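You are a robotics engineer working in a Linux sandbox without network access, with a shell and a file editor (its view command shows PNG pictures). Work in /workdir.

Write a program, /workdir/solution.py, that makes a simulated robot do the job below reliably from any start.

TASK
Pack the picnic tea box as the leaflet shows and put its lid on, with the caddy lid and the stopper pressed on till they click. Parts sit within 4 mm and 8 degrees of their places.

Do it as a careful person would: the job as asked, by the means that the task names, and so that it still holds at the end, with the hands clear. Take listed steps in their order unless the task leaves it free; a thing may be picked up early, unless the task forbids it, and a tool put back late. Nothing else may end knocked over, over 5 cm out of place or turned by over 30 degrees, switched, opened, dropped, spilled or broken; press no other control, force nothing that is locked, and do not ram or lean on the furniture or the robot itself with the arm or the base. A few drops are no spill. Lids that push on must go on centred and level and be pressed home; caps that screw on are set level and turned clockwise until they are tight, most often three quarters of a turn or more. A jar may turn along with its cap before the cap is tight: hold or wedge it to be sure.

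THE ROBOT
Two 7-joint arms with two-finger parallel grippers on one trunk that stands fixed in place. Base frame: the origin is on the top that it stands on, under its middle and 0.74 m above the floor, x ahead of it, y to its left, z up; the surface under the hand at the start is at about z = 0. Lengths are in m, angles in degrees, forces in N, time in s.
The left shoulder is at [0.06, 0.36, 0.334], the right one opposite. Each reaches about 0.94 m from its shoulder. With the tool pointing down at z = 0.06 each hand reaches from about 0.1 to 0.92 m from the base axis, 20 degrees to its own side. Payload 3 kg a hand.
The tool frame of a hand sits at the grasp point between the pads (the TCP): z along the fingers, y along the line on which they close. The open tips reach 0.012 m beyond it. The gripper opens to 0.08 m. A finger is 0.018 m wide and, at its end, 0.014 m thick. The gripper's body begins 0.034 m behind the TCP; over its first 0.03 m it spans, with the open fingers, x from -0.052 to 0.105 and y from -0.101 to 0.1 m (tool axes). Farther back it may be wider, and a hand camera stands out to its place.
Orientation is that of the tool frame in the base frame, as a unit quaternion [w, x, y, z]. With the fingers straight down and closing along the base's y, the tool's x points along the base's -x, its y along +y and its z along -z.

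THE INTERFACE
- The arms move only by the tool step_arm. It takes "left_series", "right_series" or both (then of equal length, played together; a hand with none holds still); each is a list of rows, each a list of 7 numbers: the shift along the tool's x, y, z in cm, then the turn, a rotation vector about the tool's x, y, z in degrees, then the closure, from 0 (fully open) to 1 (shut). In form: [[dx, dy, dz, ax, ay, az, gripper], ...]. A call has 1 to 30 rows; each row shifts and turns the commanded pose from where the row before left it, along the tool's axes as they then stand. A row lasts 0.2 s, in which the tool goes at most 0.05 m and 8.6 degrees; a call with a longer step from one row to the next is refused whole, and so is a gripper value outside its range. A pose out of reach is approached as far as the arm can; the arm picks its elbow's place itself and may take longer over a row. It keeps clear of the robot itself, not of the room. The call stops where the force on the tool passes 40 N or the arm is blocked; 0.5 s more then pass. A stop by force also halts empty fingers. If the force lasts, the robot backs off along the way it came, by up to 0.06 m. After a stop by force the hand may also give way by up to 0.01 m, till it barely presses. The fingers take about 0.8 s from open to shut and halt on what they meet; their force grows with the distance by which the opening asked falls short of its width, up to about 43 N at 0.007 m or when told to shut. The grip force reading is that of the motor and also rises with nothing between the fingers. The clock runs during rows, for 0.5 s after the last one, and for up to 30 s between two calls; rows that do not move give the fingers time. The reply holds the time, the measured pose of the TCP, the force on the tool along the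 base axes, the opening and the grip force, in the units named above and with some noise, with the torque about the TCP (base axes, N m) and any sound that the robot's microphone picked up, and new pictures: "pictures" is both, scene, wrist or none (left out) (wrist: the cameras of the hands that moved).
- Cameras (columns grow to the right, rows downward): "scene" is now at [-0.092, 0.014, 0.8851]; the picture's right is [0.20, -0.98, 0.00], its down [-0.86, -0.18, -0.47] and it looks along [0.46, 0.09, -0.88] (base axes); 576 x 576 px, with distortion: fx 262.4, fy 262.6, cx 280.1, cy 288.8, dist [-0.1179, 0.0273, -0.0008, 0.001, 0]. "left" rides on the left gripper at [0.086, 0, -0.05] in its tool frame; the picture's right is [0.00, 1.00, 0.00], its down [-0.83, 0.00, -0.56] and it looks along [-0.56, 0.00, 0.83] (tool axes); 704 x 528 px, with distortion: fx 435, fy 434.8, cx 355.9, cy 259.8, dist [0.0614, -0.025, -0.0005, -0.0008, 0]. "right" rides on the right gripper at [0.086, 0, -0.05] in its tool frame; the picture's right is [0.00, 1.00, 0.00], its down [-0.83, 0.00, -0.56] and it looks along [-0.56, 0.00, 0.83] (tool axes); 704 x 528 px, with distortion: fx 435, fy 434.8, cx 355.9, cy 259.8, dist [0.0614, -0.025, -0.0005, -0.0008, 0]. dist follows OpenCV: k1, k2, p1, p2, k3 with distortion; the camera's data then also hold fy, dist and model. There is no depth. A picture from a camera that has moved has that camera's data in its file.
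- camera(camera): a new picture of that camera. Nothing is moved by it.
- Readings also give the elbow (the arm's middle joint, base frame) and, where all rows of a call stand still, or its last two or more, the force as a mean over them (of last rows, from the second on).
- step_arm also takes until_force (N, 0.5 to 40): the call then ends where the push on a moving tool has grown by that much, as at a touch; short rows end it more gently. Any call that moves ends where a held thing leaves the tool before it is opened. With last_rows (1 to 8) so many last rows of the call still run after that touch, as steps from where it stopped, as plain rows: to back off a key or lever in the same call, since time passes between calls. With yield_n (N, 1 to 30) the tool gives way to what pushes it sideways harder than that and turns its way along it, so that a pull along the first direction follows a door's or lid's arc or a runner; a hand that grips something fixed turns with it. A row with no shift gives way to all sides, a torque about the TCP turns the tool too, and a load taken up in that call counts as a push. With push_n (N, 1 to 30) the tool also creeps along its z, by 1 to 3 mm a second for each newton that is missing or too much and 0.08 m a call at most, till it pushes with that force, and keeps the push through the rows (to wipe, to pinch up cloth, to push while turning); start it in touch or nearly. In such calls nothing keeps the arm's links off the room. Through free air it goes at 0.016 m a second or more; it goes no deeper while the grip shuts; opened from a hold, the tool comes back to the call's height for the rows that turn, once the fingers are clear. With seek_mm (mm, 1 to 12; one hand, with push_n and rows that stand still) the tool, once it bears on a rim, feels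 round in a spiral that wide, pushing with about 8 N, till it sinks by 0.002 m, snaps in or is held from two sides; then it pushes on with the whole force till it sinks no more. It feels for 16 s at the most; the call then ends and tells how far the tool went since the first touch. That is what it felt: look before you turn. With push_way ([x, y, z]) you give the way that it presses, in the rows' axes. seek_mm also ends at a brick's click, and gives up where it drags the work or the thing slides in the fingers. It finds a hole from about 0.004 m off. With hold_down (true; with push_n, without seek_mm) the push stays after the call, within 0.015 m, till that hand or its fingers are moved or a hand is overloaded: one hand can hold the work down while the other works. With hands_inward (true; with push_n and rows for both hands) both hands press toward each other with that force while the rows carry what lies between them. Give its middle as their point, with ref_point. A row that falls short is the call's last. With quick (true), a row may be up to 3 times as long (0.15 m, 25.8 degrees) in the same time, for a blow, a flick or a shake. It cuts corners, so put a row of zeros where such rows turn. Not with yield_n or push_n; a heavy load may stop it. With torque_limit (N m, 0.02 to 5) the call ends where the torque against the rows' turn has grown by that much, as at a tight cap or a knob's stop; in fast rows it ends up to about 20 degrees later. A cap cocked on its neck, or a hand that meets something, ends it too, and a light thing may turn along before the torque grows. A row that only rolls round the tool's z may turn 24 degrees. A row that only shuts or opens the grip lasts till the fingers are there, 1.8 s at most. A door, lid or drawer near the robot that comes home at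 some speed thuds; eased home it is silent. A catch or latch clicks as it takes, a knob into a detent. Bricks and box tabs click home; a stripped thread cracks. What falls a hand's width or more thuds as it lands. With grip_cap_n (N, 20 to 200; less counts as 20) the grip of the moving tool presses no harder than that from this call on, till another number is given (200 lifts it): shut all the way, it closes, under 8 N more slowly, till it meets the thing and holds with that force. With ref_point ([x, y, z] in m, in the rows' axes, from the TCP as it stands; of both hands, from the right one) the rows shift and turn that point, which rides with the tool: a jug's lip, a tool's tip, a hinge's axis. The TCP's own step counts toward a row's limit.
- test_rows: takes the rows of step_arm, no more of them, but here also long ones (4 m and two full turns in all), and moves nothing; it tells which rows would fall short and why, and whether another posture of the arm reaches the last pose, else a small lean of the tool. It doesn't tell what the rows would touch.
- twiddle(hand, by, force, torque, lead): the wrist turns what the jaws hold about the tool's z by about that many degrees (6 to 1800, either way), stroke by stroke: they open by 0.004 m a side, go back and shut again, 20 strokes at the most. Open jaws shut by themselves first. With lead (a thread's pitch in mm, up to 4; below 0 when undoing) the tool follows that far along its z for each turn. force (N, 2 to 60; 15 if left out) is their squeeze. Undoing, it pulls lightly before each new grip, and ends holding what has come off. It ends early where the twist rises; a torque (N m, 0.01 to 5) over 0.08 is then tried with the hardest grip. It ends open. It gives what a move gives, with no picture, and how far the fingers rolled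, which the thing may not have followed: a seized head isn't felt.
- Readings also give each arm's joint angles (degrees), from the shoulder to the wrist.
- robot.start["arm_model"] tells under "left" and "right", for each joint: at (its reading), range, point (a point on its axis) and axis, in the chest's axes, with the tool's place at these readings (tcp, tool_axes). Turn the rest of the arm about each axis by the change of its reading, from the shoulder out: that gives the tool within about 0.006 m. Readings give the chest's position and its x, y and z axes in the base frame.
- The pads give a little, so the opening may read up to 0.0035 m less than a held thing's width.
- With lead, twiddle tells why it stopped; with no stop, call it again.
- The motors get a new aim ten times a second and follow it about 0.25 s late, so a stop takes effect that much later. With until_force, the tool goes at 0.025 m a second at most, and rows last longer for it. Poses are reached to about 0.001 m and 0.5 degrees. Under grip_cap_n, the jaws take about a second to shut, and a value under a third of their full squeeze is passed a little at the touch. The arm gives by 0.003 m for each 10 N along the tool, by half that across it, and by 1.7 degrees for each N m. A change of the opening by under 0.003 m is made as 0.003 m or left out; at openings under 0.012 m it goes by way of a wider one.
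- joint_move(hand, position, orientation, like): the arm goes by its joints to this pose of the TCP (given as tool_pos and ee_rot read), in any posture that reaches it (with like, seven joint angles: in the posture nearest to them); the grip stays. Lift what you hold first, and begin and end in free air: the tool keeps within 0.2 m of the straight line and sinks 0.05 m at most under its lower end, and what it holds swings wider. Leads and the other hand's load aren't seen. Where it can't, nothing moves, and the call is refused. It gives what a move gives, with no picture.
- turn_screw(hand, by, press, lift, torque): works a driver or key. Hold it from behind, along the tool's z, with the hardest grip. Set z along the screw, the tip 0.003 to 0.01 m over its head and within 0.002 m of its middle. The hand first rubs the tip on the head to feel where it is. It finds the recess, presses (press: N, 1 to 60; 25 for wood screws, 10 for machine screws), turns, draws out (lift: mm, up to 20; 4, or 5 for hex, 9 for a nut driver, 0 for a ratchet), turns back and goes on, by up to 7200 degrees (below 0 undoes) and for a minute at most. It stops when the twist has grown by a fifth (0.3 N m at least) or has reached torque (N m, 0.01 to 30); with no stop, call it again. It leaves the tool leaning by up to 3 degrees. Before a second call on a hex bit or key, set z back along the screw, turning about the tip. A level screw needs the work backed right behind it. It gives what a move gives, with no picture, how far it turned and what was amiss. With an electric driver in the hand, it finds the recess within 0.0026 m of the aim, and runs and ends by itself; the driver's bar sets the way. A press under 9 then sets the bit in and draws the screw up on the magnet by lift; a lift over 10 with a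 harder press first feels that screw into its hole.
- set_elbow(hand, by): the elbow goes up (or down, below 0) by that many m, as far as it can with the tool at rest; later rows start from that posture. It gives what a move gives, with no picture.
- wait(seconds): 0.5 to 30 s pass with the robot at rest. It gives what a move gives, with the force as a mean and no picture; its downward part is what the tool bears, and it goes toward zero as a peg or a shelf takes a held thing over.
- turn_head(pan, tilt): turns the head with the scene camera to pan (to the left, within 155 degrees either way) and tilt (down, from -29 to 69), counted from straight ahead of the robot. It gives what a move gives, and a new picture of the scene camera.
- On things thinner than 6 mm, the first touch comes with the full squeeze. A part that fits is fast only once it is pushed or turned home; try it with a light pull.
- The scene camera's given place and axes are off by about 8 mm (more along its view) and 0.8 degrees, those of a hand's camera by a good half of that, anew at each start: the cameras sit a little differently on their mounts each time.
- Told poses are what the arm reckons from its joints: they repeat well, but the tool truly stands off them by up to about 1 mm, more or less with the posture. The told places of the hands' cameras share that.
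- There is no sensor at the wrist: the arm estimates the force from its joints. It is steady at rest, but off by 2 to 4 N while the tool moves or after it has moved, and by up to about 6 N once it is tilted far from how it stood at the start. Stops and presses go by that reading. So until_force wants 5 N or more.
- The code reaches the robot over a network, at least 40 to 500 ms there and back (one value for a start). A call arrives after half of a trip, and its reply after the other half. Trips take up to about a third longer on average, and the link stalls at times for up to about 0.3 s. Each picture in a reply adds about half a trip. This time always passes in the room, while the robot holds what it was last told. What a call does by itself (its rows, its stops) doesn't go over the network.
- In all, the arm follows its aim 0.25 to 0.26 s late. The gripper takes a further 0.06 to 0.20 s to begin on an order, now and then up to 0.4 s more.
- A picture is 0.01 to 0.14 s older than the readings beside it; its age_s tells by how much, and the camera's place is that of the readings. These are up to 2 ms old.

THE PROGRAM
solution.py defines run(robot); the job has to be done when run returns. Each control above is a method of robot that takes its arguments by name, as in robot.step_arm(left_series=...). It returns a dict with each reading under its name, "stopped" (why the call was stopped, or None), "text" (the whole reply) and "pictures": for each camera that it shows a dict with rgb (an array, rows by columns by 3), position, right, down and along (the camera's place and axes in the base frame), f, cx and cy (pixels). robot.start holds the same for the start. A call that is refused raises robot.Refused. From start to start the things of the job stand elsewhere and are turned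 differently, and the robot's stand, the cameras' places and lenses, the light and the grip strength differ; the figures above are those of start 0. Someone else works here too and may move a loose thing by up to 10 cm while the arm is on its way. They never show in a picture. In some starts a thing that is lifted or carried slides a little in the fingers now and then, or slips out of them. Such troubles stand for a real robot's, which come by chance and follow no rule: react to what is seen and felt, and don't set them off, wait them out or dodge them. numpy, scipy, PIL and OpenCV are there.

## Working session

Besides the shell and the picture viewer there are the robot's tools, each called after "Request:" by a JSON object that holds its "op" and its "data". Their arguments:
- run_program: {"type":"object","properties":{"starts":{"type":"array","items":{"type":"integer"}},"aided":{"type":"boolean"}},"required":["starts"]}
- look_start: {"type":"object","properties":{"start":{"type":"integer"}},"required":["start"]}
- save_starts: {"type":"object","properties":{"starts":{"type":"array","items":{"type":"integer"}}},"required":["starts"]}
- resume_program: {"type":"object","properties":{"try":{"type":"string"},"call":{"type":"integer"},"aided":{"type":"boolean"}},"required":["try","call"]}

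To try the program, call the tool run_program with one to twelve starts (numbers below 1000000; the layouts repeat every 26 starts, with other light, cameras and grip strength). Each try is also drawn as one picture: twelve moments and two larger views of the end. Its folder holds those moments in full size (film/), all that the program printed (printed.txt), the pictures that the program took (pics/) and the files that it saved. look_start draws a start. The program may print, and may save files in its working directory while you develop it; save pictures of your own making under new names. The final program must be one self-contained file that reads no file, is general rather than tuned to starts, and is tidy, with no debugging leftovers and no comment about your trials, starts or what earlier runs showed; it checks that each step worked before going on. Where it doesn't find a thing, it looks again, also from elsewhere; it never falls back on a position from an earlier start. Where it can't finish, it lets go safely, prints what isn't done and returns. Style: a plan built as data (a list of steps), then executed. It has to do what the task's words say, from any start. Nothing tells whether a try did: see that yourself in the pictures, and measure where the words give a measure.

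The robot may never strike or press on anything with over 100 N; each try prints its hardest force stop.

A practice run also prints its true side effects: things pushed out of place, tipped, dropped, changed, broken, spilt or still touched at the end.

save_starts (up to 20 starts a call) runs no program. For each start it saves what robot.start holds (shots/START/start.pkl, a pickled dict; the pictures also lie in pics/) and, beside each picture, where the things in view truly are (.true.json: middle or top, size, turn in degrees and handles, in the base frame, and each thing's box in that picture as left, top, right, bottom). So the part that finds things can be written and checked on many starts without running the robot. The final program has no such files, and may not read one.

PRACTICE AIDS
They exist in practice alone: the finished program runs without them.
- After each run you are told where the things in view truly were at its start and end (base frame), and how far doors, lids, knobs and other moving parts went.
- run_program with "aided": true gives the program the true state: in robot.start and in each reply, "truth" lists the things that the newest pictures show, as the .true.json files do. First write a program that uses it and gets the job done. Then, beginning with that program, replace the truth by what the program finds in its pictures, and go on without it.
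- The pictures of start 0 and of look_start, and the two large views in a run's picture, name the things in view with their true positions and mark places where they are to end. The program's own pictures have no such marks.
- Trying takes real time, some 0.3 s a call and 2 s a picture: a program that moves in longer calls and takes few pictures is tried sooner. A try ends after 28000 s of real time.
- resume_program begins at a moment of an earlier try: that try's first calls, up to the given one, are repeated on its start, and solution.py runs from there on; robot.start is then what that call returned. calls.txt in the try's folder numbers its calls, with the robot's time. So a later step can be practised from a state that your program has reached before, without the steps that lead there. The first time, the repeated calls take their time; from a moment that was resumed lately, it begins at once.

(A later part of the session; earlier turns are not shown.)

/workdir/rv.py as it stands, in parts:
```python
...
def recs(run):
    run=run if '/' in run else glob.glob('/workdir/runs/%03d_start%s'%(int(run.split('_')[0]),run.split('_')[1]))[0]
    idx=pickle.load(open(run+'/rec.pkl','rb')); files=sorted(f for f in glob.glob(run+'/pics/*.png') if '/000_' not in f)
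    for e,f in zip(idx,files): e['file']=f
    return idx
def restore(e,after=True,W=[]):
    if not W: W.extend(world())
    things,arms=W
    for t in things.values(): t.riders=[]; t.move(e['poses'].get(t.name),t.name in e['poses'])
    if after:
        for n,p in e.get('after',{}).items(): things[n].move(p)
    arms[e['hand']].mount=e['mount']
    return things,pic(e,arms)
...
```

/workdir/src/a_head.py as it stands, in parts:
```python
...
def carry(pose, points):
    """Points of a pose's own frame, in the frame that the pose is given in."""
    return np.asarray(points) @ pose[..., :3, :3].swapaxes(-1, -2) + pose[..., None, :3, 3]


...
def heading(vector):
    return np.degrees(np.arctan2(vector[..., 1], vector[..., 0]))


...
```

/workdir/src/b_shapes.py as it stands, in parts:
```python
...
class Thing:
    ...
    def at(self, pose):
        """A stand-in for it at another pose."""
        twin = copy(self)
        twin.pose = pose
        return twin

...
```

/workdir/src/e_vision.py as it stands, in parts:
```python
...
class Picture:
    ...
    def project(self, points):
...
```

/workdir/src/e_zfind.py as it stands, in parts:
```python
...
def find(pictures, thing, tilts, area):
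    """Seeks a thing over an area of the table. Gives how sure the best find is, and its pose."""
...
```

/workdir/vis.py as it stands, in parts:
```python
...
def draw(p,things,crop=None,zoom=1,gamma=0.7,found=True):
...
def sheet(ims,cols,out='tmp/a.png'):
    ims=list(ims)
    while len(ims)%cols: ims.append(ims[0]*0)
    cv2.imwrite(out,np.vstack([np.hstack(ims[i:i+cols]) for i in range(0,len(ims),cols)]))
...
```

```bash
cd /workdir && cat src/i_skills.py; cat rv.py chk.py lg
```

```text
# ---------------------------------------------------------------- handling the parts

@dataclass
class Step:
    """Puts a part on a seat of its holder (x, y, z; mm), into which it goes by `depth` (mm)."""
    part: str
    holder: str
    seat: tuple
    depth: float
    pressed: bool = False       # till it clicks
    covers: bool = False        # the part hides its holder from the hand's camera
    by_way_of: "Step" = None    # where it is stood up first if it lies on its side


ON_SEAT = spread(3, 3, 0, 0, 0, 1)
ASKEW = spread(5, 5, 2, 2, 2, 2)
TRIES = 15  # for each step; the margins get tighter after every five


class Packer(Planner):
    """Carries out the steps of a plan."""

    def __init__(self, robot, plan):
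        super().__init__(robot)
        self.steps = {step.part: step for step in plan}
        self.reseated = Counter()
        self.tightness, self.box_pushed = 0, False

    def seat(self, step):
        return self.things[step.holder].pose @ shift(*np.array(step.seat) * MM)

    # -- picking up

    def close_in(self, part, move, opening):
        """Looks at a part from high, makes sure from low that it is still there and brings the fingers down."""
        arm, planned = move.approach.arm, part.centre
        mark = part.holder or part
        camera_low = (part.pose @ move.tool)[2, 0] < -0.25
        for first_look in (True, False):
            picture = self.inspect(mark, arm, part.pose @ move.tool) if camera_low else None
            arm.hover(move.approach)
            arm.grip(opening)
            if not self.refit(picture or arm.picture(), mark) or np.linalg.norm(part.centre - planned) > 0.012:
                raise Lost(part, f"the {part} is not where it was")
            goal = part.pose @ move.tool
            arm.glide(shift(z=part.heights(part.pose)[1] + 0.03 - goal[2, 3]) @ goal)
            if not first_look or self.is_still_there(arm.picture(), mark):
                break
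            arm.rise()
        arm.glide(goal, 0.005, until_force=8)

    @staticmethod
    def is_still_there(picture, thing):
        twin = thing.at(thing.pose)
        share, amount = fit([picture], twin, ON_TABLE)
        return amount < 12 or share > 0.3 and np.linalg.norm(twin.centre - thing.centre) < 3 * MM

    def take(self, part, move):
        arm, part.pose = move.approach.arm, part.pose @ move.spin
        with arm.trying(move.approach):
            self.close_in(part, move, move.grasp.opening * MM)
        miss = (inverse(arm.pose) @ part.pose @ move.tool)[:3, 3] * [1, 0, 1]  # The fingers centre it along y.
        arm.grip(0.0)
        if not -4.5 < arm.opening / MM - move.grasp.width < 3 + 12 * bool(move.grasp.yaw):
            raise Lost(part, f"the fingers missed the {part}")
        part.ride(None)
        arm.load, arm.hold, arm.grasp, arm.origin = part, shift(*miss) @ inverse(move.tool), move.grasp, part.pose
        if move.grasp.drags:
            arm.hold[1, 3] = 0
        arm.glide(shift(z=0.012) @ arm.pose, 0.004)
        arm.rise()

    def push(self, part, move):
        arm = move.approach.arm
        with arm.trying(move.approach):
            self.close_in(part, move, 0.0)
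            arm.glide(shift(*move.push + 0.008 * unit(move.push)) @ arm.pose, 0.005, until_force=12)
        part.move(shift(*move.push) @ part.pose)
        arm.glide(shift(*-0.005 * unit(move.push)) @ arm.pose)
        arm.rise()

    # -- putting down

    def check_holder(self, picture, holder):
        """Corrects where a holder is: one that stands in the box is seen together with it."""
        inside = holder.holder and not self.steps[holder.name].covers
        outer = self.box if inside else holder
        if self.refit(picture, outer) is False:
            raise Lost(outer, f"the {outer} is not where it was")
        if inside and holder.name != "bowl":
            self.refit(picture, holder, ON_SEAT)

    def bring(self, arm, goals):
        """Carries the load over one of a stack of poses and tells which."""
        approach = arm.approach(goals @ inverse(arm.hold), arm.grasp.opening * MM)
        if not approach:
            raise Setback(f"the {arm.load} cannot be put down as it is held")
        arm.hover(approach)
        return approach.choice

    def lower(self, arm, pose, depth):
        """Lowers the load straight toward a pose, the last of the way slowly, till it bears."""
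        goal = pose @ inverse(arm.hold)
        arm.glide(shift(z=arm.pose[2, 3] - goal[2, 3]) @ goal)
        if not arm.feel(shift(z=depth + 0.015) @ goal, 0.005, until_force=8):
            arm.touch_down(depth + 0.02)

    def let_go(self, arm, pose):
        """Opens the fingers and leaves the load to settle at a pose."""
        arm.load.move(pose)
        arm.load = None
        arm.grip(arm.grasp.opening * MM)
        arm.glide(shift(z=0.02) @ arm.pose, 0.005)
        arm.rise()

    def set_down(self, arm, goals):
        """Puts the load down at one of a stack of poses."""
        goal = goals[self.bring(arm, goals)]
        self.lower(arm, goal, 0.0)
        self.let_go(arm, goal)

    def insert(self, arm, step, seat):
        """Lowers the load into its seat, jiggles it if it stands too high, and tells whether it is in."""
        def height():
            return (arm.load.pose[2, 3] - seat[2, 3]) / MM

        self.lower(arm, seat, step.depth * MM)
        for radius in (2.5 * MM, 4 * MM):
            if 2 + 2 * step.pressed < height() < step.depth + 10:
                arm.jiggle(radius)
                arm.touch_down((height() + 5) * MM)
        return height() < (step.depth - 2 if step.pressed else 15)

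    def press_home(self, arm, holder, seat):
        """Presses the load down till it clicks: gently as it is held, then from above with the shut fingers."""
        part = arm.load
        top = carry(part.pose, [part.high * UP])[0]
        if arm.press(14):  # The holder now moves with the part, and is slid to the middle of its own seat.
            slide = shift(*(self.seat(self.steps[holder.name]) - holder.pose)[:2, 3])
            arm.feel(slide @ arm.pose, MM, until_force=8)
            holder.move(slide @ holder.pose)
            return self.let_go(arm, slide @ seat)
        self.let_go(arm, seat)
        arm.grip(0.0)
        arm.glide(shift(*top + 0.012 * UP - arm.fingertips) @ arm.pose, 0.01)
        arm.touch_down(0.025)
        clicked = arm.press(22) or arm.press(32)
        arm.rise()
        if not clicked:
            raise Setback(f"the {part} did not click")

    def put(self, arm, step):
        """Brings the load over its seat, lines it up by eye, puts it in and lets go."""
        part, holder = arm.load, self.things[step.holder]
        spin = part.spins[self.bring(arm, self.seat(step) @ part.spins)]
        arm.heard_click = False
        for _ in range(1 if step.covers else 3):
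            if not step.covers:
                self.check_holder(arm.picture(), holder)
            if self.insert(arm, step, self.seat(step) @ spin):
                break
            arm.rise()
        else:
            raise Setback(f"the {part} does not go into its place")
        if step.pressed:
            self.press_home(arm, holder, self.seat(step) @ spin)
        else:
            self.let_go(arm, self.seat(step) @ spin)
            if holder is not self.stand:
                self.examine(step, arm)
        part.ride(holder)

    def examine(self, step, arm=None):
        """Makes sure by eye that a part sits on its seat, and notes how it lies if it is there but askew."""
        part, holder = self.things[step.part], self.things[step.holder]
        spin = min(part.spins, key=lambda spin: angle_between((self.seat(step) @ spin)[:3, 0], part.pose[:3, 0]))
        part.move(self.seat(step) @ spin)
        picture = self.inspect(part, arm, arm and arm.pose)
        if not step.covers:
            self.check_holder(picture, holder)
        seat = self.seat(step) @ spin
        level, askew = part.at(seat), part.at(seat)
        level_share, askew_share = fit([picture], level, ON_SEAT)[0], fit([picture], askew, ASKEW, 30)[0]
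        if max(level_share, askew_share) < 0.4:
            raise Lost(part, f"the {part} is not in its place")
        aside = np.linalg.norm((level.pose - seat)[:3, 3]) > 3 * MM and not step.covers
        if step.pressed or (aside or askew_share > level_share + 0.15) and self.reseated[part] < 2:
            self.reseated[part] += 1
            part.move(askew.pose if askew_share > level_share + 0.15 else level.pose)
            raise Setback(f"the {part} does not sit properly")
        part.move(level.pose)

    # -- finding what was lost

    def is_near_seat(self, step):
        part = self.things[step.part]
        return part.pose is not None and np.linalg.norm((self.seat(step) - part.pose)[:2, 3]) < 0.05

    def wipe(self, stand):
        """Wipes off what may lie on top of the stand. Tells whether the fingers passed: if not, something is in it."""
        starts, ends = (stand.pose @ stand.spins @ shift(x, 0, stand.high[2] + 3 * MM) @ leaning(0) for x in (-0.045, 0.045))
        approach = best_of(arm.approach(starts, 0.01, np.where(arm.hand_room(ends, 0.01).min(0) > 0, 0, -np.inf))
                           for arm in self.arms)
        if not approach:
            return True
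        arm, start = approach.arm, starts[approach.choice]
        arm.hover(approach)
        arm.grip(0.01)
        with arm.trying(approach):
            arm.glide(start, 0.005, until_force=8)
        stopped = arm.feel(ends[approach.choice], 2 * MM, until_force=8)
        if stopped:
            arm.glide(start)
        arm.rise()
        return not stopped

    def find_again(self, thing):
        """Seeks a lost thing on its seat if it was last near that, then where it last was, then all over the table."""
        step, spots = self.steps.get(thing.name), [] if thing.pose is None else [thing.centre[:2]]
        over_stand = step and step.by_way_of and self.is_near_seat(step.by_way_of)
        if step and self.is_near_seat(step):
            try:
                self.examine(step)
                return thing.ride(self.things[step.holder])
            except Lost:
                thing.move(thing.pose, known=False)
        if over_stand and not self.search([thing], [spots]) and not self.wipe(self.stand):
            thing.move(self.seat(step.by_way_of))
            thing.ride(self.stand)
        if not self.search([thing], [spots, *SURVEYS]):
            raise Setback(f"the {thing} is nowhere to be seen")

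    # -- whole steps

    def undone(self):
        return [step for step in self.steps.values() if self.things[step.part].holder is not self.things[step.holder]]

    def advance(self, step):
        """Does the next thing that a step calls for: puts the part in, or else makes that possible."""
        part = self.things[step.part]
        if step.by_way_of and not part.upright:
            step = step.by_way_of
        seat, holder = self.seat(step), self.things[step.holder]
        in_the_way = step.covers and part.heights(part.pose)[0] > 0.03
        if not in_the_way and (move := self.plan_carry(part, seat @ part.spins)):
            if step.covers:
                self.check_holder(self.inspect(holder, move.approach.arm, move.end), holder)
            self.take(part, move)
            return self.put(move.approach.arm, step)
        if not self.can_hold(part, seat):
            self.plan_afresh(self.tightness + 1)
            raise Setback(f"no hand can get at the place of the {part}")
        for tilt in part.tilts[:1] if part.upright else part.tilts[:2]:
            places = self.free_places(part, part.rests([tilt])[0], seat[:3, 3])
            if move := self.plan_carry(part, places):
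                self.take(part, move)
                return self.set_down(move.approach.arm, places)
        if move := self.plan_push_out(part):
            return self.push(part, move)
        if self.tightness and not self.box_pushed and (move := self.plan_room_for(part)):
            self.push(self.box, move)
            self.box_pushed = True
            return self.plan_afresh(0)
        self.plan_afresh(self.tightness + 1)
        raise Lost(part, f"no hand can get at the {part}")

    def plan_afresh(self, tightness):
        self.tightness = min(tightness, len(MARGINS) - 2)
        for arm in self.arms:
            arm.plan_afresh(MARGINS[self.tightness])

    def free_hands(self):
        """Gets both hands up and empty. A load goes back to where it was; if that was the table, a free place will do."""
        for arm in self.arms:
            if arm.pose[2, 3] < HOVER - 0.01:
                if not arm.load:
                    arm.grip(max(arm.asked, arm.opening + 0.012))
                try:
                    arm.rise()
                except Setback:
                    arm.park()
            if arm.load:
                on_table = arm.load.heights(arm.origin)[0] < 3 * MM
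                places = self.free_places(arm.load, arm.origin, arm.origin[:3, 3]) if on_table else []
                self.set_down(arm, np.array([arm.origin, *places]))

    def work(self):
        """Works on the first step that is not done, again and again, till all are or one has had its tries."""
        tries = Counter()
        while (steps := self.undone()) and tries[steps[0].part] < TRIES:
            step = steps[0]
            if tries[step.part] % 5 == 0:
                self.plan_afresh(tries[step.part] and self.tightness + 1)
            tries[step.part] += 1
            try:
                self.free_hands()
                if not self.surveyed:
                    self.survey()
                for name in ("box", (step.by_way_of or step).holder, step.part):
                    if not self.things[name].known:
                        self.find_again(self.things[name])
                if step in self.undone():
                    self.advance(step)
            except Setback as setback:
                self.note(setback)

    def note(self, setback):
        print(setback)
        if isinstance(setback, Lost):
            setback.thing.ride(None)
            setback.thing.move(setback.thing.pose, known=False)

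    def stand_clear(self):
        """Lets go of anything still held, on whatever is below it if need be, and takes the arms away."""
        with suppress(Setback):
            self.free_hands()
        for arm in self.arms:
            with suppress(Setback):
                if arm.load:
                    arm.touch_down(arm.pose[2, 3])
                    self.let_go(arm, arm.load.pose)
                arm.park()
"""rv.py RUN n[:thing,thing] ... -> tmp/a.png"""
from vis import *
def recs(run):
    run=run if '/' in run else glob.glob('/workdir/runs/%03d_start%s'%(int(run.split('_')[0]),run.split('_')[1]))[0]
    idx=pickle.load(open(run+'/rec.pkl','rb')); files=sorted(f for f in glob.glob(run+'/pics/*.png') if '/000_' not in f)
    for e,f in zip(idx,files): e['file']=f
    return idx
def restore(e,after=True,W=[]):
    if not W: W.extend(world())
    things,arms=W
    for t in things.values(): t.riders=[]; t.move(e['poses'].get(t.name),t.name in e['poses'])
    if after:
        for n,p in e.get('after',{}).items(): things[n].move(p)
    arms[e['hand']].mount=e['mount']
    return things,pic(e,arms)
if __name__=='__main__':
    ims=[]; 
    for a in sys.argv[1:]:
        if '_' in a.split(':')[0]: R={e['n']:e for e in recs(a)}; continue
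        n,*rest=a.split(':'); e=R[int(n)]; things,p=restore(e)
        names=[x.replace('-',' ') for x in rest[0].split(',') if x] if rest else list(e.get('after',{}))
        for k in names:
            if things[k].pose is None:
                t=[t for r in R.values() if r['n']<=int(n) for t in r['truth'] if NAMES.get(t['name'])==k][-1]; things[k].move(truth_pose(things[k],t))
        crop=len(rest)>1
        im=draw(p,[things[k] for k in names],crop=528 if crop else None)
        if crop: im=np.pad(im,((0,0),(88,88),(0,0)))
        cv2.putText(im,a,(5,20),0,0.7,(0,255,255),2); ims.append(im)
    sheet(ims,2 if len(ims)>1 else 1)
"""chk.py RUN: last true place of each part against its seat (mm), from the dev records"""
import build,sys,glob; exec(build.source(['dev_truth.py']))
for d in sorted(glob.glob('runs/%03d_start*'%int(sys.argv[1]))):
    R=pickle.load(open(d+'/rec.pkl','rb')); last={}; box=None
    for e in R:
        T={NAMES[t['name']]:t for t in e['truth'] if t['name'] in NAMES}
        box=T.get('box',box)
        for n,t in T.items():
            if box: last[n]=(carry(inverse(shift(*box['centre'][:2])@turn('z',box['yaw'])),[t['centre']])[0]*1000,t['tilt'],(t['yaw']-box['yaw']+90)%180-90)
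    want={'bowl':(*BOWL_SEAT,36),'caddy':(*BOWL_SEAT,44),'caddy lid':(*BOWL_SEAT,66),'tube':(*TUBE_SEAT,36),'whisk':(*TUBE_SEAT,48),'flask':(*FLASK_SEAT,35),'stopper':(*FLASK_SEAT,67),'tray':(0,0,105),'scoop case':(0,0,103),'lid':(0,0,135)}
    s=d[5:]
    for n,w in want.items():
        p,tilt,yaw=last[n]; s+=' %s %.1f/%.0f/%d'%(n[:2]+n[-1],np.hypot(*(p[:2]-w[:2])),p[2]-w[2],tilt)+('/%.0f'%yaw if n in('tray','lid','scoop case') else '')
    print(s)
#!/bin/bash
# lg RUN_START 'from' 'to'
f=$(printf "/workdir/runs/%03d_start%s/log.txt" ${1%_*} ${1#*_})
awk -v a="$2" -v b="$3" '$0~a{p=1} p&&b!=""&&$0~b{exit} p' $f | grep -v "^[0-9]* [0-9]*s join.* g [0-9]* *$" | sed -e 's/  */ /g' -e 's/\[ /[/g' -e "s/{'until_force': \([0-9]*\)}/uf\1/" -e 's/stopped in row \([0-9]*\) ([a-z]* hand)/r\1/' -e 's/Grasp(width=[0-9.]*, opening=[0-9.]*, //' -e 's/ step / /' -e 's/ refit//' | awk '/picture/{printf "%s pic",$1; next} {print}' | cut -c1-${4:-210}
```

```bash
cd /workdir && cat vis.py; cat dev_log.py; ./lg 20_38 'tube' '' 200 | head -70
```

```text
import build,sys,time; exec(build.source(['dev_truth.py']))
from data import *
np.set_printoptions(precision=2,suppress=True,linewidth=220)
class FA:
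    def __init__(s,scene): s.scene=scene; s.mount=np.eye(4)
def world():
    things=catalogue(); scene=list(things.values())
    st=pickle.load(open('/workdir/shots/0/start.pkl','rb'))
    scene+=[Chain(st['arm_model'][h],st['chest position']).foot for h in ('left','right')]
    return things,{h:FA(scene) for h in ('left','right')}
def pic(e,arms):
    a=arms[e['hand']]; a.pose=e['tool']; a.opening=e['opening']; return Picture(dict(e['shot'],rgb=rgb(e)),a)
def draw(p,things,crop=None,zoom=1,gamma=0.7,found=True):
    im=(255*(p.shot['rgb']/255.)**gamma).astype(np.uint8)[...,::-1].copy(); o=np.zeros(2)
    if crop:
        uv=p.project(carry(things[0].pose,things[0].points)); c=(uv.max(0)+uv.min(0))/2; half=(uv.max(0)-uv.min(0)).max()/2*1.15+4; zoom=crop/2/half; o=c-half
    im=cv2.warpAffine(im,np.array([[zoom,0,-o[0]*zoom],[0,zoom,-o[1]*zoom]]),(crop,crop) if crop else (int(704*zoom),int(528*zoom)),flags=cv2.INTER_CUBIC)
    for t in things:
        m=p.match(t,0,2); uv=(p.project(carry(t.pose,m.points))-o)*zoom
        for q,f in zip(uv,m.found): cv2.circle(im,tuple(np.round(q*16).astype(int).tolist()),16,(0,255,0) if f else (255,0,255),-1,cv2.LINE_AA,4)
    return im[::-1,::-1].copy()
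def sheet(ims,cols,out='tmp/a.png'):
    ims=list(ims)
    while len(ims)%cols: ims.append(ims[0]*0)
    cv2.imwrite(out,np.vstack([np.hstack(ims[i:i+cols]) for i in range(0,len(ims),cols)]))
def mvec(m): return np.r_[m[:3,3]*1000,np.degrees(Rotation.from_matrix(m[:3,:3]).as_rotvec())]
import traceback
np.set_printoptions(precision=1,suppress=True,linewidth=250)
LOG=open('log.txt','w'); REC=[]; STATE={'n':0,'t':0,'truth':{},'step':'survey'}
def L(*a): print(*a,file=LOG,flush=True)
def mvec(m): return np.r_[m[:3,3]*1000,np.degrees(Rotation.from_matrix(m[:3,:3]).as_rotvec())]
def terr(thing,pose=None):
    pose=thing.pose if pose is None else pose
    t=STATE['truth'].get(thing.name)
    if t is None or pose is None: return ''
    c=carry(pose,[thing.middle])[0]; tilt=angle_between(pose[:3,2],UP)
    yaw='' if len(thing.spins)>4 else ' dyaw %.1f'%((heading(pose[:3,0])-t['yaw']+90)%180-90 if len(thing.spins)>1 else (heading(pose[:3,0])-t['yaw']+180)%360-180)
    return 'err %s tilt %.1f/%s%s'%((c-t['centre'])*1000,tilt,t['tilt'],yaw)+('' if t['n']==STATE['n'] else ' (old)')
class Spy2:
    def __init__(s,robot):
        s.r=robot; s.start=robot.start; s.Refused=robot.Refused; s.note(robot.start)
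    def note(s,rep):
        for t in rep.get('truth') or []:
            if t['name'] in NAMES: STATE['truth'][NAMES[t['name']]]=dict(t,n=STATE['n'])
    def __getattr__(s,n):
        f=getattr(s.r,n)
        def g(**k):
            STATE['n']+=1
            try: rep=f(**k)
            except s.Refused as e:
                L(STATE['n'],n,'REFUSED',e,np.array(k.get('position',[]))*1000,np.array(k.get('like',[]))); raise
            s.note(rep); STATE['t']=rep.get('time',STATE['t'])
            h=k.get('hand') or ('left' if 'left_series' in k else 'right' if 'right_series' in k else None)
            if h:
                o={a:b for a,b in k.items() if a in('until_force','push_n','seek_mm','yield_n')}
                extra=[l for l in rep['text'].split('\n') if l.strip() and 'joints allow' not in l and not l.startswith(('left_','right_','time','chest','head'))]
                L(STATE['n'],'%.0fs'%STATE['t'],n[:4],h[0],len(k.get(h+'_series',[])),o or '','p',np.array(rep[h+'_tool_pos'])*1000,'F',np.array(rep[h+'_ft_force']),'w %.1f'%(rep[h+'_grip_width']*1000),'g %.0f'%rep[h+'_grasp_force'],'STOP '+rep['stopped'].replace('the force on the tool changed by as much as was asked; the commanded pose now lies on the row\'s line, as far along as the tool got','touch') if rep['stopped'] else '',' | '.join(e for e in extra if not e.startswith('stopped in'))[:400],{a:b for a,b in rep.items() if 'sound' in a} or '')
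            return rep
        return g
def wrap(owner,name,before=None,after=None):
    f=owner[name] if isinstance(owner,dict) else getattr(owner,name)
    def g(*a,**k):
        c=before(*a,**k) if before else None; t=time.process_time(); r=f(*a,**k)
        if after: after(c,r,time.process_time()-t,*a,**k)
        return r
    if isinstance(owner,dict): owner[name]=g
    else: setattr(owner,name,g)
def snap(arm): return {t.name:t.pose for t in arm.scene if t.known}
def on_picture(c,p,dt,arm):
    p.n=STATE['n']
    REC.append(dict(n=p.n,hand=arm.name,tool=arm.pose,opening=arm.opening,mount=arm.mount,poses=snap(arm),load=arm.load and arm.load.name,step=STATE['step'],shot={a:b for a,b in p.shot.items() if a!='rgb'},truth=[t for t in STATE['truth'].values() if t['n']==p.n]))
    L(p.n,'picture',arm.name[0])
wrap(Arm,'picture',after=on_picture)
def on_refit(old,r,dt,self,picture,thing,leeway=None):
    d=(carry(thing.pose,[thing.middle])[0]-carry(old,[thing.middle])[0])*1000
    L('   refit',thing,r,'%.2f/%.0f'%support([picture],thing),'mv',d[:2],terr(thing))
    REC[-1].setdefault('after',{})[thing.name]=thing.pose
wrap(Bench,'refit',lambda self,picture,thing,*a,**k:thing.pose,on_refit)
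wrap(Bench,'accept',after=lambda c,r,dt,self,thing,sure,pose:L('   accept',thing,'%.2f'%sure,terr(thing,pose)))
wrap(Bench,'survey',after=lambda c,r,dt,self:L('   table',self.table[:,1]*100))
wrap(Bench,'calibrate',after=lambda c,r,dt,self,arm,p:L('   mount',arm.name,mvec(arm.mount),terr(self.things['box'])))
def on_plan(c,m,dt,self,part,*a): L('   plan',part,m and ' '.join(map(str,(m.approach.arm.name,'lean %.0f'%angle_between((part.pose@m.tool)[:3,2],-UP),m.grasp and 'to %.0f'%angle_between(m.end[:3,2],-UP),'score %.1f'%m.score,m.grasp and (m.grasp.along,m.grasp.yaw),m.push if m.push is not None else ''))),'%.0fs'%dt)
wrap(Planner,'plan_carry',after=on_plan); wrap(Planner,'plan_push',after=on_plan)
wrap(Arm,'press',after=lambda c,r,dt,arm,force:L('   PRESS',force,r,arm.fingertips*1000))
wrap(Packer,'wipe',after=lambda c,r,dt,*a:L('   WIPE',r))
def on_step(self,step): STATE['step']=step.part; L('=== STEP',step.part,STATE['n'],'%.0fs'%STATE['t'])
wrap(Packer,'advance',on_step)
def on_release(self,arm,pose): L('   release',arm.load,'z %.1f'%(arm.load.pose[2,3]*1000),'in box',mvec(inverse(self.things['box'].pose)@arm.load.pose)[:3])
wrap(Packer,'let_go',on_release)
wrap(Packer,'note',lambda self,s:L('!!! SETBACK',repr(s)))
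def on_feel(c,rep,dt,arm,pose,*a,**k):
    if not rep and np.abs((arm.pose-pose)[:3,3]).max()>0.002: L('      off',(arm.pose-pose)[:3,3]*1000,'%.1f'%np.linalg.norm(mvec(inverse(pose)@arm.pose)[3:]))
wrap(Arm,'feel',after=on_feel)
wrap(Arm,'route',after=lambda c,r,dt,arm,goal,*a:r is None and L('   NO ROUTE',arm.name,np.degrees(arm.joints),np.degrees(goal),arm.rooms(np.array([arm.joints,goal])).ravel()*1000,len(arm.detours(arm.joints)),len(arm.detours(goal))))
_fit=fit
def fit(pictures,thing,leeway,*a,**k):
    old=thing.pose; r=_fit(pictures,thing,leeway,*a,**k)
    if leeway is ON_SEAT: STATE['level']=(r[0],np.linalg.norm((thing.pose-old)[:3,3])*1000)
    if leeway is ASKEW:
        o=(carry(thing.pose,thing.points)-carry(old,thing.points))*1000
        L('   EXAMINE',thing,'level %.2f mv %.1f'%STATE['level'],'%.2f/%.0f'%r,'xy %.1f dz %.1f'%(np.linalg.norm(o[:,:2],axis=1).max(),np.ptp(o[:,2])),'seat',terr(thing,old))
        REC[-1]['examine']=(thing.name,old); REC[-1].setdefault('after',{})[thing.name]=thing.pose
    return r
_still=Packer.is_still_there
def still(picture,thing):
    r=_still(picture,thing); L('   still',thing,r,'%.2f/%.0f'%support([picture],thing)); return r
Packer.is_still_there=staticmethod(still)
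def H(self,arm,seat): return mvec(inverse(seat)@arm.load.pose)[:3]
wrap(Packer,'lower',after=lambda c,r,dt,self,arm,pose,depth:L('   LOWER',arm.load,H(self,arm,pose)))
wrap(Arm,'jiggle',lambda arm,r:arm.pose,lambda c,r,dt,arm,radius:L('   JIGGLE',(arm.pose-c)[:3,3]*1000))
wrap(Packer,'insert',after=lambda c,r,dt,self,arm,step,seat:L('   INSERT',step.part,step.holder,r,H(self,arm,seat)))
_run=run
def run(robot):
    try: _run(Spy2(robot))
    except Exception: L(traceback.format_exc()); print(traceback.format_exc()[-100:])
    finally:
        T=STATE['truth']; B=T.get('box')
        L('END %.0fs cpu %.0f'%(STATE['t'],time.process_time())); pickle.dump(REC,open('rec.pkl','wb'))
 accept tube 1.05 err [-0.9 0.6 0.2] tilt 0.0/0
 accept stopper 1.77 err [-0.7 0.5 -0.5] tilt 90.0/90
 table [-60. 64.]
 plan tube right lean 20 to 70 score 10.0 (0.0, 0.0) 4s
49 pic51 162s r 1 p [527.9 -10.7 199.8] F [0.1 1.3 -1.2] w 17.2 g 0 
 tube True 0.59/107 mv [-0.1 0.2] err [-1. 0.8 0.2] tilt 0.0/0
52 164s r 6 p [528.6 -10.1 88.1] F [-0.6 0.3 0.1] w 17.2 g 0 
54 pic still tube True 0.60/130
55 168s r 7 uf8 p [527.6 -10.4 57.3] F [0.1 -0.3 0.2] w 17.2 g 0 
56 170s r 1 p [527.6 -10.8 57.7] F [-0.3 0.5 0.4] w 5.3 g 33 
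57 171s r 3 p [527.1 -10.6 69.8] F [-0.4 0.1 -1.5] w 5.3 g 33 
58 173s r 7 p [527.2 -11.2 200.2] F [1.4 1. -1.9] w 5.3 g 32 
TUMBLE tube 90 0.03
61 181s r 8 p [578.3 -468.9 49.4] F [0.6 1.9 0. ] w 5.0 g 33 
 release tube z 49.3 in box [-132.8 537.9 49.3]
62 182s r 1 p [577.9 -468.4 49.2] F [1.1 1.9 -0.5] w 17.0 g 0 
63 184s r 5 p [577.8 -468.6 69.3] F [0.1 1.3 -2.8] w 17.0 g 0 
64 186s r 7 p [577.5 -468.7 200.4] F [1.5 0.9 -2.7] w 17.0 g 0 
67 picLIES {'name': 'brown whisk tube', 'centre': [0.558, -0.466, 0.02], 'size': [0.041, 0.041, 0.058], 'yaw': -2.0, 'tilt': 90, 'foot_top_z': [-0.008, 0.049], 'n': 67}
70 picLIES {'name': 'brown whisk tube', 'centre': [0.558, -0.466, 0.02], 'size': [0.041, 0.041, 0.058], 'yaw': -2.0, 'tilt': 90, 'foot_top_z': [-0.008, 0.049], 'n': 70}
!!! SETBACK Lost('tumbled')
74 pic accept tube 1.31 err [15.8 17.5 0.2] tilt 90.0/90
77 pic accept tube 0.58 err [14.6 16.1 0.2] tilt 90.0/90
80 pic83 pic91 pic94 pic accept tube 0.83 err [-199.6 564.2 9.2] tilt 0.0/90
97 pic100 pic109 pic112 pic115 pic118 pic accept tube 0.90 err [18. 20.2 0.2] tilt 90.0/90
!!! SETBACK Setback('the tube is nowhere to be seen')
121 pic accept tube 1.34 err [16.6 12.4 0.2] tilt 90.0/90
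125 pic accept tube 0.69 err [19.1 20.5 0.2] tilt 90.0/90
128 pic131 pic139 pic142 pic accept tube 0.81 err [-199.7 563.6 9.2] tilt 0.0/90
145 pic148 pic157 pic160 pic163 pic166 pic accept tube 0.80 err [19.5 23.3 0.2] tilt 90.0/90
!!! SETBACK Setback('the tube is nowhere to be seen')
169 pic accept tube 1.35 err [16.2 13.1 0.2] tilt 90.0/90
173 pic accept tube 0.70 err [18.2 18.5 0.2] tilt 90.0/90
176 pic179 pic187 pic190 pic accept tube 0.86 err [-198.4 564.2 9.2] tilt 0.0/90
193 pic196 pic205 pic208 pic211 pic214 pic accept tube 0.85 err [19.1 22.4 0.2] tilt 90.0/90
!!! SETBACK Setback('the tube is nowhere to be seen')
217 pic accept tube 1.35 err [15.9 9.7 0.2] tilt 90.0/90
221 pic accept tube 0.69 err [17.7 20.1 0.2] tilt 90.0/90
224 pic227 pic235 pic238 pic accept tube 0.82 err [-199.5 564.7 9.2] tilt 0.0/90
241 pic244 pic253 pic256 pic259 pic262 pic accept tube 0.83 err [20.2 22.2 0.2] tilt 90.0/90
!!! SETBACK Setback('the tube is nowhere to be seen')
265 pic accept tube 1.40 err [16.2 11.4 0.2] tilt 90.0/90
269 pic accept tube 0.70 err [18.5 20.3 0.2] tilt 90.0/90
272 pic275 pic283 pic286 pic accept tube 0.78 err [-228. 830.3 9.2] tilt 180.0/90
289 pic292 pic301 pic304 pic307 pic310 pic accept tube 0.87 err [19.2 22.2 0.2] tilt 90.0/90
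!!! SETBACK Setback('the tube is nowhere to be seen')
313 pic accept tube 1.26 err [16.4 15.2 0.2] tilt 90.0/90
317 pic accept tube 0.70 err [18. 19.6 0.2] tilt 90.0/90
320 pic323 pic331 pic334 pic accept tube 0.77 err [-228.8 828.7 9.2] tilt 180.0/90
337 pic340 pic349 pic352 pic355 pic358 pic accept tube 0.86 err [18.9 22. 0.2] tilt 90.0/90
!!! SETBACK Setback('the tube is nowhere to be seen')
361 pic accept tube 1.38 err [16.4 10.9 0.2] tilt 90.0/90
365 pic accept tube 0.65 err [17.8 19.3 0.2] tilt 90.0/90
368 pic371 pic379 pic382 pic accept tube 0.83 err [-200.4 563.9 9.2] tilt 0.0/90
385 pic388 pic397 pic400 pic403 pic406 pic accept tube 0.88 err [20.2 22.1 0.2] tilt 90.0/90
!!! SETBACK Setback('the tube is nowhere to be seen')
END 1060s cpu 415
```

```bash
cd /workdir && cat > t_tube.py <<'E'
from rv import *
R={e['n']:e for e in recs('20_38')}
ims=[]
for n in (74,77,121,125):
    e=R[n]; things,p=restore(e,False); t=things['tube']
    print(n,[x for x in e['truth'] if 'tube' in x['name']])
    area=np.array([[0.5,-0.52],[0.62,-0.4]])
    s,pose=find([p],t,t.tilts,area); print(s,carry(pose,[t.middle]),heading(pose[:3,2]))
    tw=t.at(pose); im=draw(p,[tw],crop=400); ims.append(im)
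    big=t.at(pose); big.points=t.middle+(t.points-t.middle)*2.2
    uv=p.project(carry(pose,big.points)); c=uv.mean(0); half=np.ptp(uv,axis=0).max()/2; zoom=200/half; o=c-half
    raw=(255*(p.shot['rgb']/255.)**0.7).astype(np.uint8)[...,::-1].copy()
    ims.append(cv2.warpAffine(raw,np.array([[zoom,0,-o[0]*zoom],[0,zoom,-o[1]*zoom]]),(400,400),flags=cv2.INTER_CUBIC)[::-1,::-1].copy())
sheet(ims,4)
E
OMP_NUM_THREADS=1 python t_tube.py
```

```text
74 [{'name': 'brown whisk tube', 'centre': [0.558, -0.466, 0.02], 'size': [0.041, 0.041, 0.058], 'yaw': -2.0, 'tilt': 90, 'foot_top_z': [-0.008, 0.049], 'n': 74}]
1.3063897927753605 [[ 0.57 -0.45  0.02]] -94.02606036801129
77 [{'name': 'brown whisk tube', 'centre': [0.558, -0.466, 0.02], 'size': [0.041, 0.041, 0.058], 'yaw': -2.0, 'tilt': 90, 'foot_top_z': [-0.008, 0.049], 'n': 77}]
0.6036633986437622 [[ 0.57 -0.45  0.02]] -64.4095822535159
121 [{'name': 'brown whisk tube', 'centre': [0.558, -0.466, 0.02], 'size': [0.041, 0.041, 0.058], 'yaw': -2.0, 'tilt': 90, 'foot_top_z': [-0.008, 0.049], 'n': 121}]
1.322656868859943 [[ 0.57 -0.45  0.02]] -92.86266090562532
125 [{'name': 'brown whisk tube', 'centre': [0.558, -0.466, 0.02], 'size': [0.041, 0.041, 0.058], 'yaw': -2.0, 'tilt': 90, 'foot_top_z': [-0.008, 0.049], 'n': 125}]
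0.6678788444949265 [[ 0.58 -0.45  0.02]] -59.19066843491655
```

View /workdir/tmp/a.png

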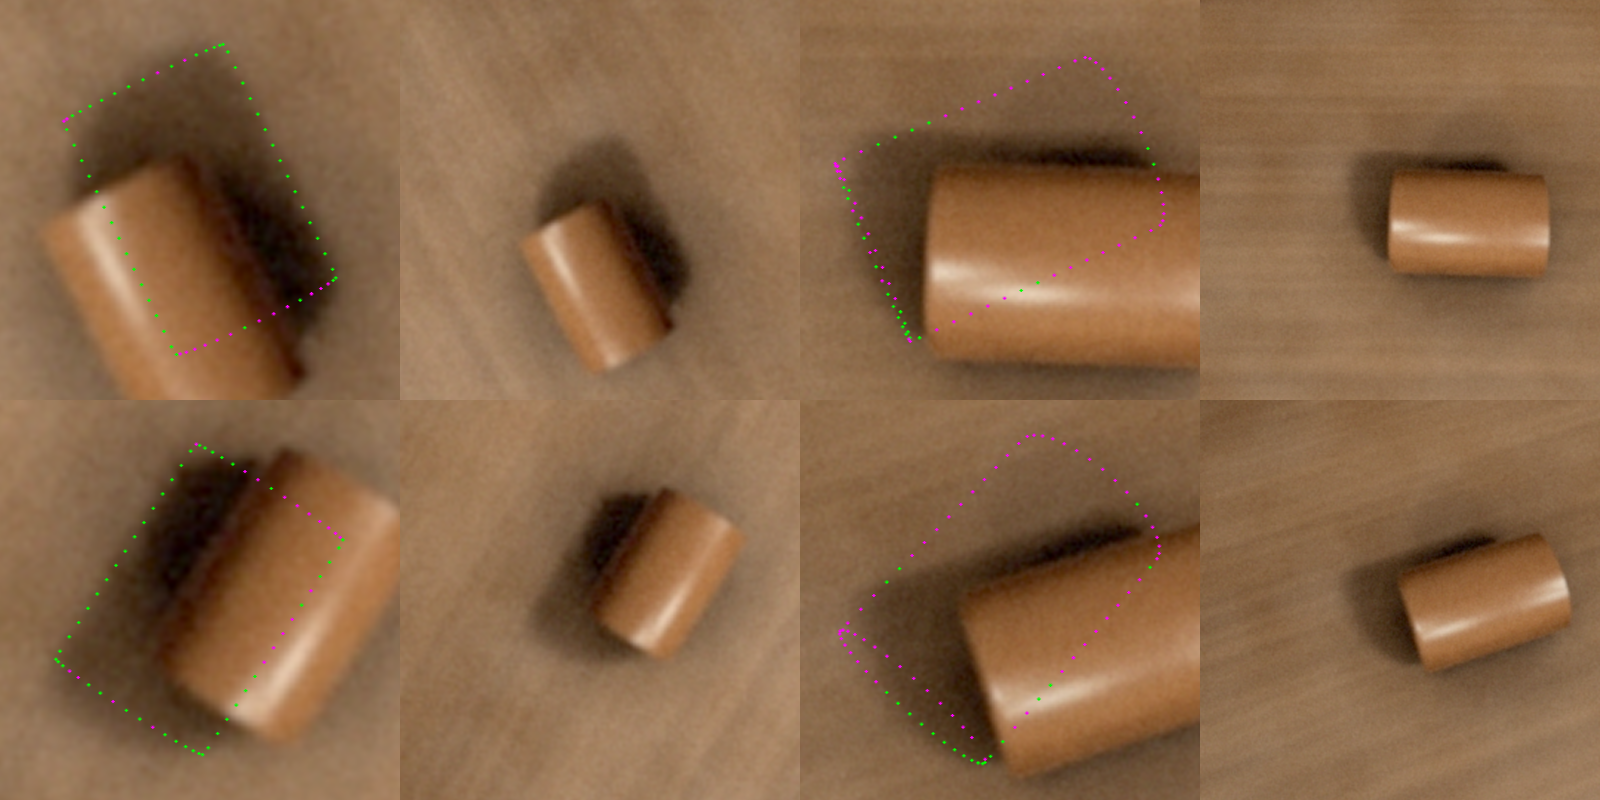

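```bash
cd /workdir && cat t_pal.py; cat t_find.py; grep -l "tube slipped" runs/*/log.txt; ls runs | awk -F_ '{print $1}' | uniq -c | tr '\n' ' '; cat data.py
```

```text
from vis import *
cal=pickle.load(open('tmp/cal.pkl','rb'))
D={}
for r in RUNS[::2]:
    idx=load(r); things,arms=world()
    for e in idx[:10][::-1]: take_truth(things,e['truth'])
    things['stopper'].pose=None
    for h in arms: arms[h].mount=cal[r,h][0]
    for e in idx:
        if not(e['tag']=='survey' or e['tag'].endswith('high')): continue
        take_truth(things,e['truth']); things['stopper'].pose=None; p=pic(e,arms); allk=p.blockers(things['stopper'])
        g=grid([0.1,-0.7],[0.6,0.55],0.02,0.0).reshape(-1,3); g=g[p.contains(p.project(g))]
        if len(g)<30: continue
        m=cast(allk,p.eye,g-p.eye)[1]; tab=np.median(np.log(p.colours(g[None])[0][m==0]+DARKNESS),0); D.setdefault(('table','',1),[]).append(tab)
        for th in things.values():
            if th.pose is None: continue
            half=np.ptp(carry(th.pose,th.points),axis=0)[:2]*0.6+0.01
            g=grid(th.centre[:2]-half,th.centre[:2]+half,np.sqrt(half.prod())/14,th.centre[2]).reshape(-1,3); g=g[p.contains(p.project(g))]
            if len(g)<50: continue
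            d,m,c=cast(allk,p.eye,g-p.eye); d2=cast([th],p.eye,g-p.eye)[0]; own=(d==d2)&np.isfinite(d)
            seen=np.log(p.colours(g[None])[0]+DARKNESS)-tab+np.log(PALETTE[0]+DARKNESS); nz=(c[:,0]/PALETTE[m][:,0]-0.6)/0.4
            for k in np.unique(m[own]):
                for up in (0,1):
                    s=own&(m==k)&((nz>0.6)==up)
                    if s.sum()>8: D.setdefault((MATERIALS[k],th.name,up),[]).append(np.median(seen[s],0))
for k in sorted(D):
    v=np.array(D[k])
    if len(v)>4: print(k,len(v),(np.exp(np.median(v,0))-DARKNESS).round(),'sd',v.std(0)[1].round(2),'model',(np.array(COLOURS[k[0]])*(1 if k[2] else .62)).round())
from vis import *
cal=pickle.load(open('tmp/cal.pkl','rb')); out={}
for i in range(int(sys.argv[1]),24,int(sys.argv[2])):
    r=RUNS[i]; idx=load(r); things,arms=world(); T,_=world()
    for e in idx[:10][::-1]: take_truth(T,e['truth'])
    ps=[pic(e,arms) for e in idx if e['tag']=='survey']; t=time.time(); A=find_table(ps)
    s,P=find_leaflet(ps,things['leaflet']); things['leaflet'].move(P); line='%2d L%.2f'%(i,s)
    s,P=max((find([p],things['box'],[0],A) for p in ps),key=itemgetter(0)); line+=' B%.2f/%2.0f/%d'%(s,1000*np.linalg.norm((P-T['box'].pose)[:3,3]),angle_between(P[:3,0],T['box'].pose[:3,0]))
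    things['box'].move(T['box'].pose)
    for h in arms: arms[h].mount=cal[r,h][0]
    s,P=find_leaflet(ps,things['leaflet']); things['leaflet'].move(P); line+=' L%.2f'%(s)
    for n,th in things.items():
        if th.known: continue
        s,P=find(ps,th,th.tilts[:1],A); th.move(P,s>SURE); line+=' %s%.2f/%.0f'%(n[:3],s,1000*np.linalg.norm(th.centre-T[n].centre) if T[n].pose is not None and th.pose is not None else -1)
    # best false find, with the true one in place
    line+=' FALSE'
    for n in ('caddy','caddy lid','flask','whisk','tube','stopper','scoop case','bowl'):
        th=things[n].at(None); th.name='ghost'; s,P=find(ps,th,th.tilts,A)
        if s>0.8 and np.linalg.norm((P-things[n].pose)[:2,3])>0.03: line+=' %s%.2f%s'%(n[:7],s,(P[:2,3]*1000).round().astype(int))
    print(line,round(time.time()-t),flush=True)
runs/019_start33/log.txt
      1 003       1 004       1 005       4 006       1 007      12 008      12 009       4 010       6 011       6 012      12 013       1 014      12 015       4 016      12 017       1 018      12 019      12 020 import pickle,glob,cv2,numpy as np,json
def load(run):
    idx=pickle.load(open(run+'/index.pkl','rb')); files=sorted(f for f in glob.glob(run+'/pics/*.png') if '/000_' not in f)
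    assert len(idx)==len(files)
    for e,f in zip(idx,files): e['file']=f
    return idx
def rgb(e): return cv2.imread(e['file'])[...,::-1].copy()
RUNS=sorted(glob.glob('/workdir/runs/00[89]_start*'),key=lambda r:int(r.split('start')[1]))
```

```bash
cd /workdir && ./lg 19_33 'tube slipped' 'STEP whisk' 200 | head -40; grep -h "'brown whisk tube'.*'tilt': [1-9]" runs/*/log.txt | head; OMP_NUM_THREADS=1 python t_pal.py
```

```text
!!! SETBACK Lost('the tube slipped out of the fingers')
170 378s r 1 p [159.3 -205.9 165.6] F [1.1 1.5 -1.5] w 12.2 g 0 
171 379s r 2 p [158.8 -206.3 200.1] F [0.6 -0.4 -0.2] w 12.2 g 0 
174 pic accept tube 1.78 err [-0.6 0.4 0.2] tilt 0.0/0
184 pic accept tube 1.73 err [-0.2 0.3 0.2] tilt 0.0/0
=== STEP tube 184 406s
 plan tube None 7s
 plan tube right lean 38 to 38 score 8.2 (0.0, 0.0) 8s
194 447s r 1 p [132. -203. 199.4] F [1.1 0.6 0.2] w 17.1 g 0 
196 pic tube True 0.62/75 mv [0.1 0.1] err [-0. 0.3 0.2] tilt 0.0/0
197 450s r 6 p [133.2 -202.9 89.2] F [0.1 1.9 0.5] w 17.1 g 0 
199 pic still tube False 0.39/83
200 453s r 6 p [134. -204.2 199.9] F [0.5 -0.3 0.6] w 17.1 g 0 
202 455s r 1 p [132.7 -203.2 199.5] F [1. 0.4 2.1] w 17.1 g 0 
204 pic tube True 0.65/74 mv [0.1 -0.1] err [0.1 0.3 0.2] tilt 0.0/0
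205 458s r 6 p [132. -203.1 89. ] F [0.9 0.4 -0.3] w 17.1 g 0 
206 460s r 7 uf8 p [132.4 -203.2 58.5] F [1.5 1.3 0.1] w 17.1 g 0 
207 461s r 1 p [132.7 -202.8 59. ] F [2.1 2. 2.5] w 6.1 g 39 
208 462s r 3 p [132.7 -203.7 70.7] F [2.1 -0.2 -1.1] w 5.7 g 39 
209 464s r 7 p [132.3 -204.3 200.3] F [2.3 -2.2 -0.3] w 5.7 g 39 
212 471s r 1 p [545.1 -611.2 199.8] F [1.4 -1.5 -1.8] w 5.7 g 39 
213 476s r 26 uf8 p [546. -611. 74.] F [2.9 -0.3 -1.3] w 5.7 g 39 
214 479s r 14 uf6 p [546.2 -611.3 59.2] F [3.1 1. -0.2] w 5.7 g 39 STOP r12: touch 
 LOWER tube [0.5 0.6 0.7]
 release tube z 0.7 in box [50.4 -413. 0.7]
215 480s r 1 p [546.1 -611.3 59.1] F [3.2 1.4 -0.9] w 16.7 g 0 
216 482s r 5 p [546. -611.3 79.3] F [3.4 -0.2 1.2] w 16.7 g 0 
217 484s r 7 p [545.7 -610.8 199.6] F [1.6 -0.3 -1.2] w 16.7 g 0 
=== STEP tube 217 484s
 plan tube right lean 0 to 0 score 11.0 (0.0, 0.0) 1s
219 488s r 1 p [524.8 -637.4 199.9] F [1.6 -0.2 1.5] w 16.7 g 0 
221 pic tube True 0.63/106 mv [-0.7 4.6] err [0.3 -0.4 0.2] tilt 0.0/0
222 491s r 6 p [525.3 -632.5 88.3] F [2.1 -0.3 0.5] w 16.7 g 0 
224 pic still tube True 0.51/106
225 495s r 7 uf8 p [524.8 -632.3 55.2] F [1.6 -0.6 2.5] w 16.7 g 0 
226 496s r 1 p [524.9 -632.3 55.3] F [1.9 -0.8 2.7] w 4.6 g 39 
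227 497s r 4 p [524.3 -632.4 66.9] F [0.5 -0.2 0.7] w 4.6 g 39 
228 499s r 7 p [524.7 -632.1 200.9] F [1.1 0. 1.1] w 4.6 g 40 
231 pic box True 0.82/305 mv [-0.2 0.5] err [0.3 -0.2 0. ] tilt 0.0/0 dyaw 0.1
232 504s r 1 p [438.9 -203. 199.7] F [3.2 -0.3 -2.1] w 4.2 g 39 
LIES {'name': 'brown whisk tube', 'centre': [0.558, -0.466, 0.02], 'size': [0.041, 0.041, 0.058], 'yaw': -2.0, 'tilt': 90, 'foot_top_z': [-0.008, 0.049], 'n': 67}
LIES {'name': 'brown whisk tube', 'centre': [0.558, -0.466, 0.02], 'size': [0.041, 0.041, 0.058], 'yaw': -2.0, 'tilt': 90, 'foot_top_z': [-0.008, 0.049], 'n': 70}
('bamboo', 'scoop case', 0) 46 [92. 67. 32.] sd 0.5 model [118.  96.  59.]
('bamboo', 'scoop case', 1) 75 [184. 155.  97.] sd 0.19 model [190 155  95]
('bamboo', 'whisk', 0) 62 [125.  92.  48.] sd 0.32 model [118.  96.  59.]
('bamboo', 'whisk', 1) 41 [195. 168. 109.] sd 0.28 model [190 155  95]
('blue', 'flask', 0) 71 [50. 60. 67.] sd 0.34 model [45. 56. 71.]
('blue', 'flask', 1) 67 [ 74.  95. 115.] sd 0.23 model [ 72  90 115]
('brown', 'tube', 0) 69 [37. 14.  5.] sd 0.42 model [38. 15.  7.]
('clay', 'bowl', 0) 75 [31. 18. 10.] sd 0.42 model [30. 19. 12.]
('clay', 'bowl', 1) 69 [66. 55. 39.] sd 0.28 model [48 30 20]
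('clay', 'whisk', 0) 54 [29. 21. 11.] sd 0.61 model [30. 19. 12.]
('clay', 'whisk', 1) 62 [70. 50. 28.] sd 0.5 model [48 30 20]
('dark', 'caddy', 0) 64 [17.  9.  5.] sd 0.41 model [5. 4. 3.]
('dark', 'flask', 0) 46 [ 9. 16. 26.] sd 0.5 model [5. 4. 3.]
('dark', 'flask', 1) 10 [ 4.  8. 15.] sd 0.21 model [8 6 5]
('dark', 'tube', 0) 52 [7. 3. 2.] sd 0.29 model [5. 4. 3.]
('dark', 'tube', 1) 28 [3. 2. 2.] sd 0.22 model [8 6 5]
('glaze', 'bowl', 0) 67 [134. 117.  85.] sd 0.33 model [90. 78. 61.]
('glaze', 'bowl', 1) 69 [115. 100.  77.] sd 0.42 model [145 125  98]
('green', 'caddy', 1) 61 [ 93. 127.  51.] sd 0.19 model [ 92 125  52]
('handle', 'lid', 0) 12 [34. 15.  5.] sd 0.35 model [40. 22. 16.]
('handle', 'lid', 1) 35 [72. 45. 30.] sd 0.37 model [64 36 25]
('purple', 'box', 1) 55 [19.  9. 16.] sd 0.27 model [30 15 28]
('purple', 'scoop case', 1) 10 [69. 49. 54.] sd 0.32 model [30 15 28]
('recess', 'box', 1) 42 [55. 37. 21.] sd 0.33 model [70 48 30]
('red', 'caddy', 0) 72 [48.  6.  4.] sd 0.3 model [76. 12.  9.]
('red', 'caddy', 1) 63 [43.  5.  4.] sd 0.18 model [122  19  15]
('red', 'caddy lid', 0) 74 [43.  5.  3.] sd 0.25 model [76. 12.  9.]
('red', 'caddy lid', 1) 69 [120.  24.  17.] sd 0.34 model [122  19  15]
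('table', '', 1) 147 [86. 60. 40.] sd 0.2 model [85 59 41]
('table', 'tube', 1) 52 [85. 50. 30.] sd 0.3 model [85 59 41]
('tines', 'whisk', 0) 66 [70. 52. 29.] sd 0.38 model [69. 53. 30.]
('white', 'leaflet', 0) 49 [195. 186. 181.] sd 0.17 model [152. 146. 144.]
('wood', 'box', 0) 84 [118.  90.  60.] sd 0.26 model [121. 100.  76.]
('wood', 'box', 1) 56 [198. 170. 129.] sd 0.14 model [195 162 122]
('wood', 'lid', 0) 17 [66. 46. 26.] sd 0.35 model [121. 100.  76.]
('wood', 'lid', 1) 49 [196. 173. 140.] sd 0.2 model [195 162 122]
('wood', 'tray', 0) 45 [130. 101.  68.] sd 0.28 model [121. 100.  76.]
('wood', 'tray', 1) 42 [172. 145. 106.] sd 0.18 model [195 162 122]
```

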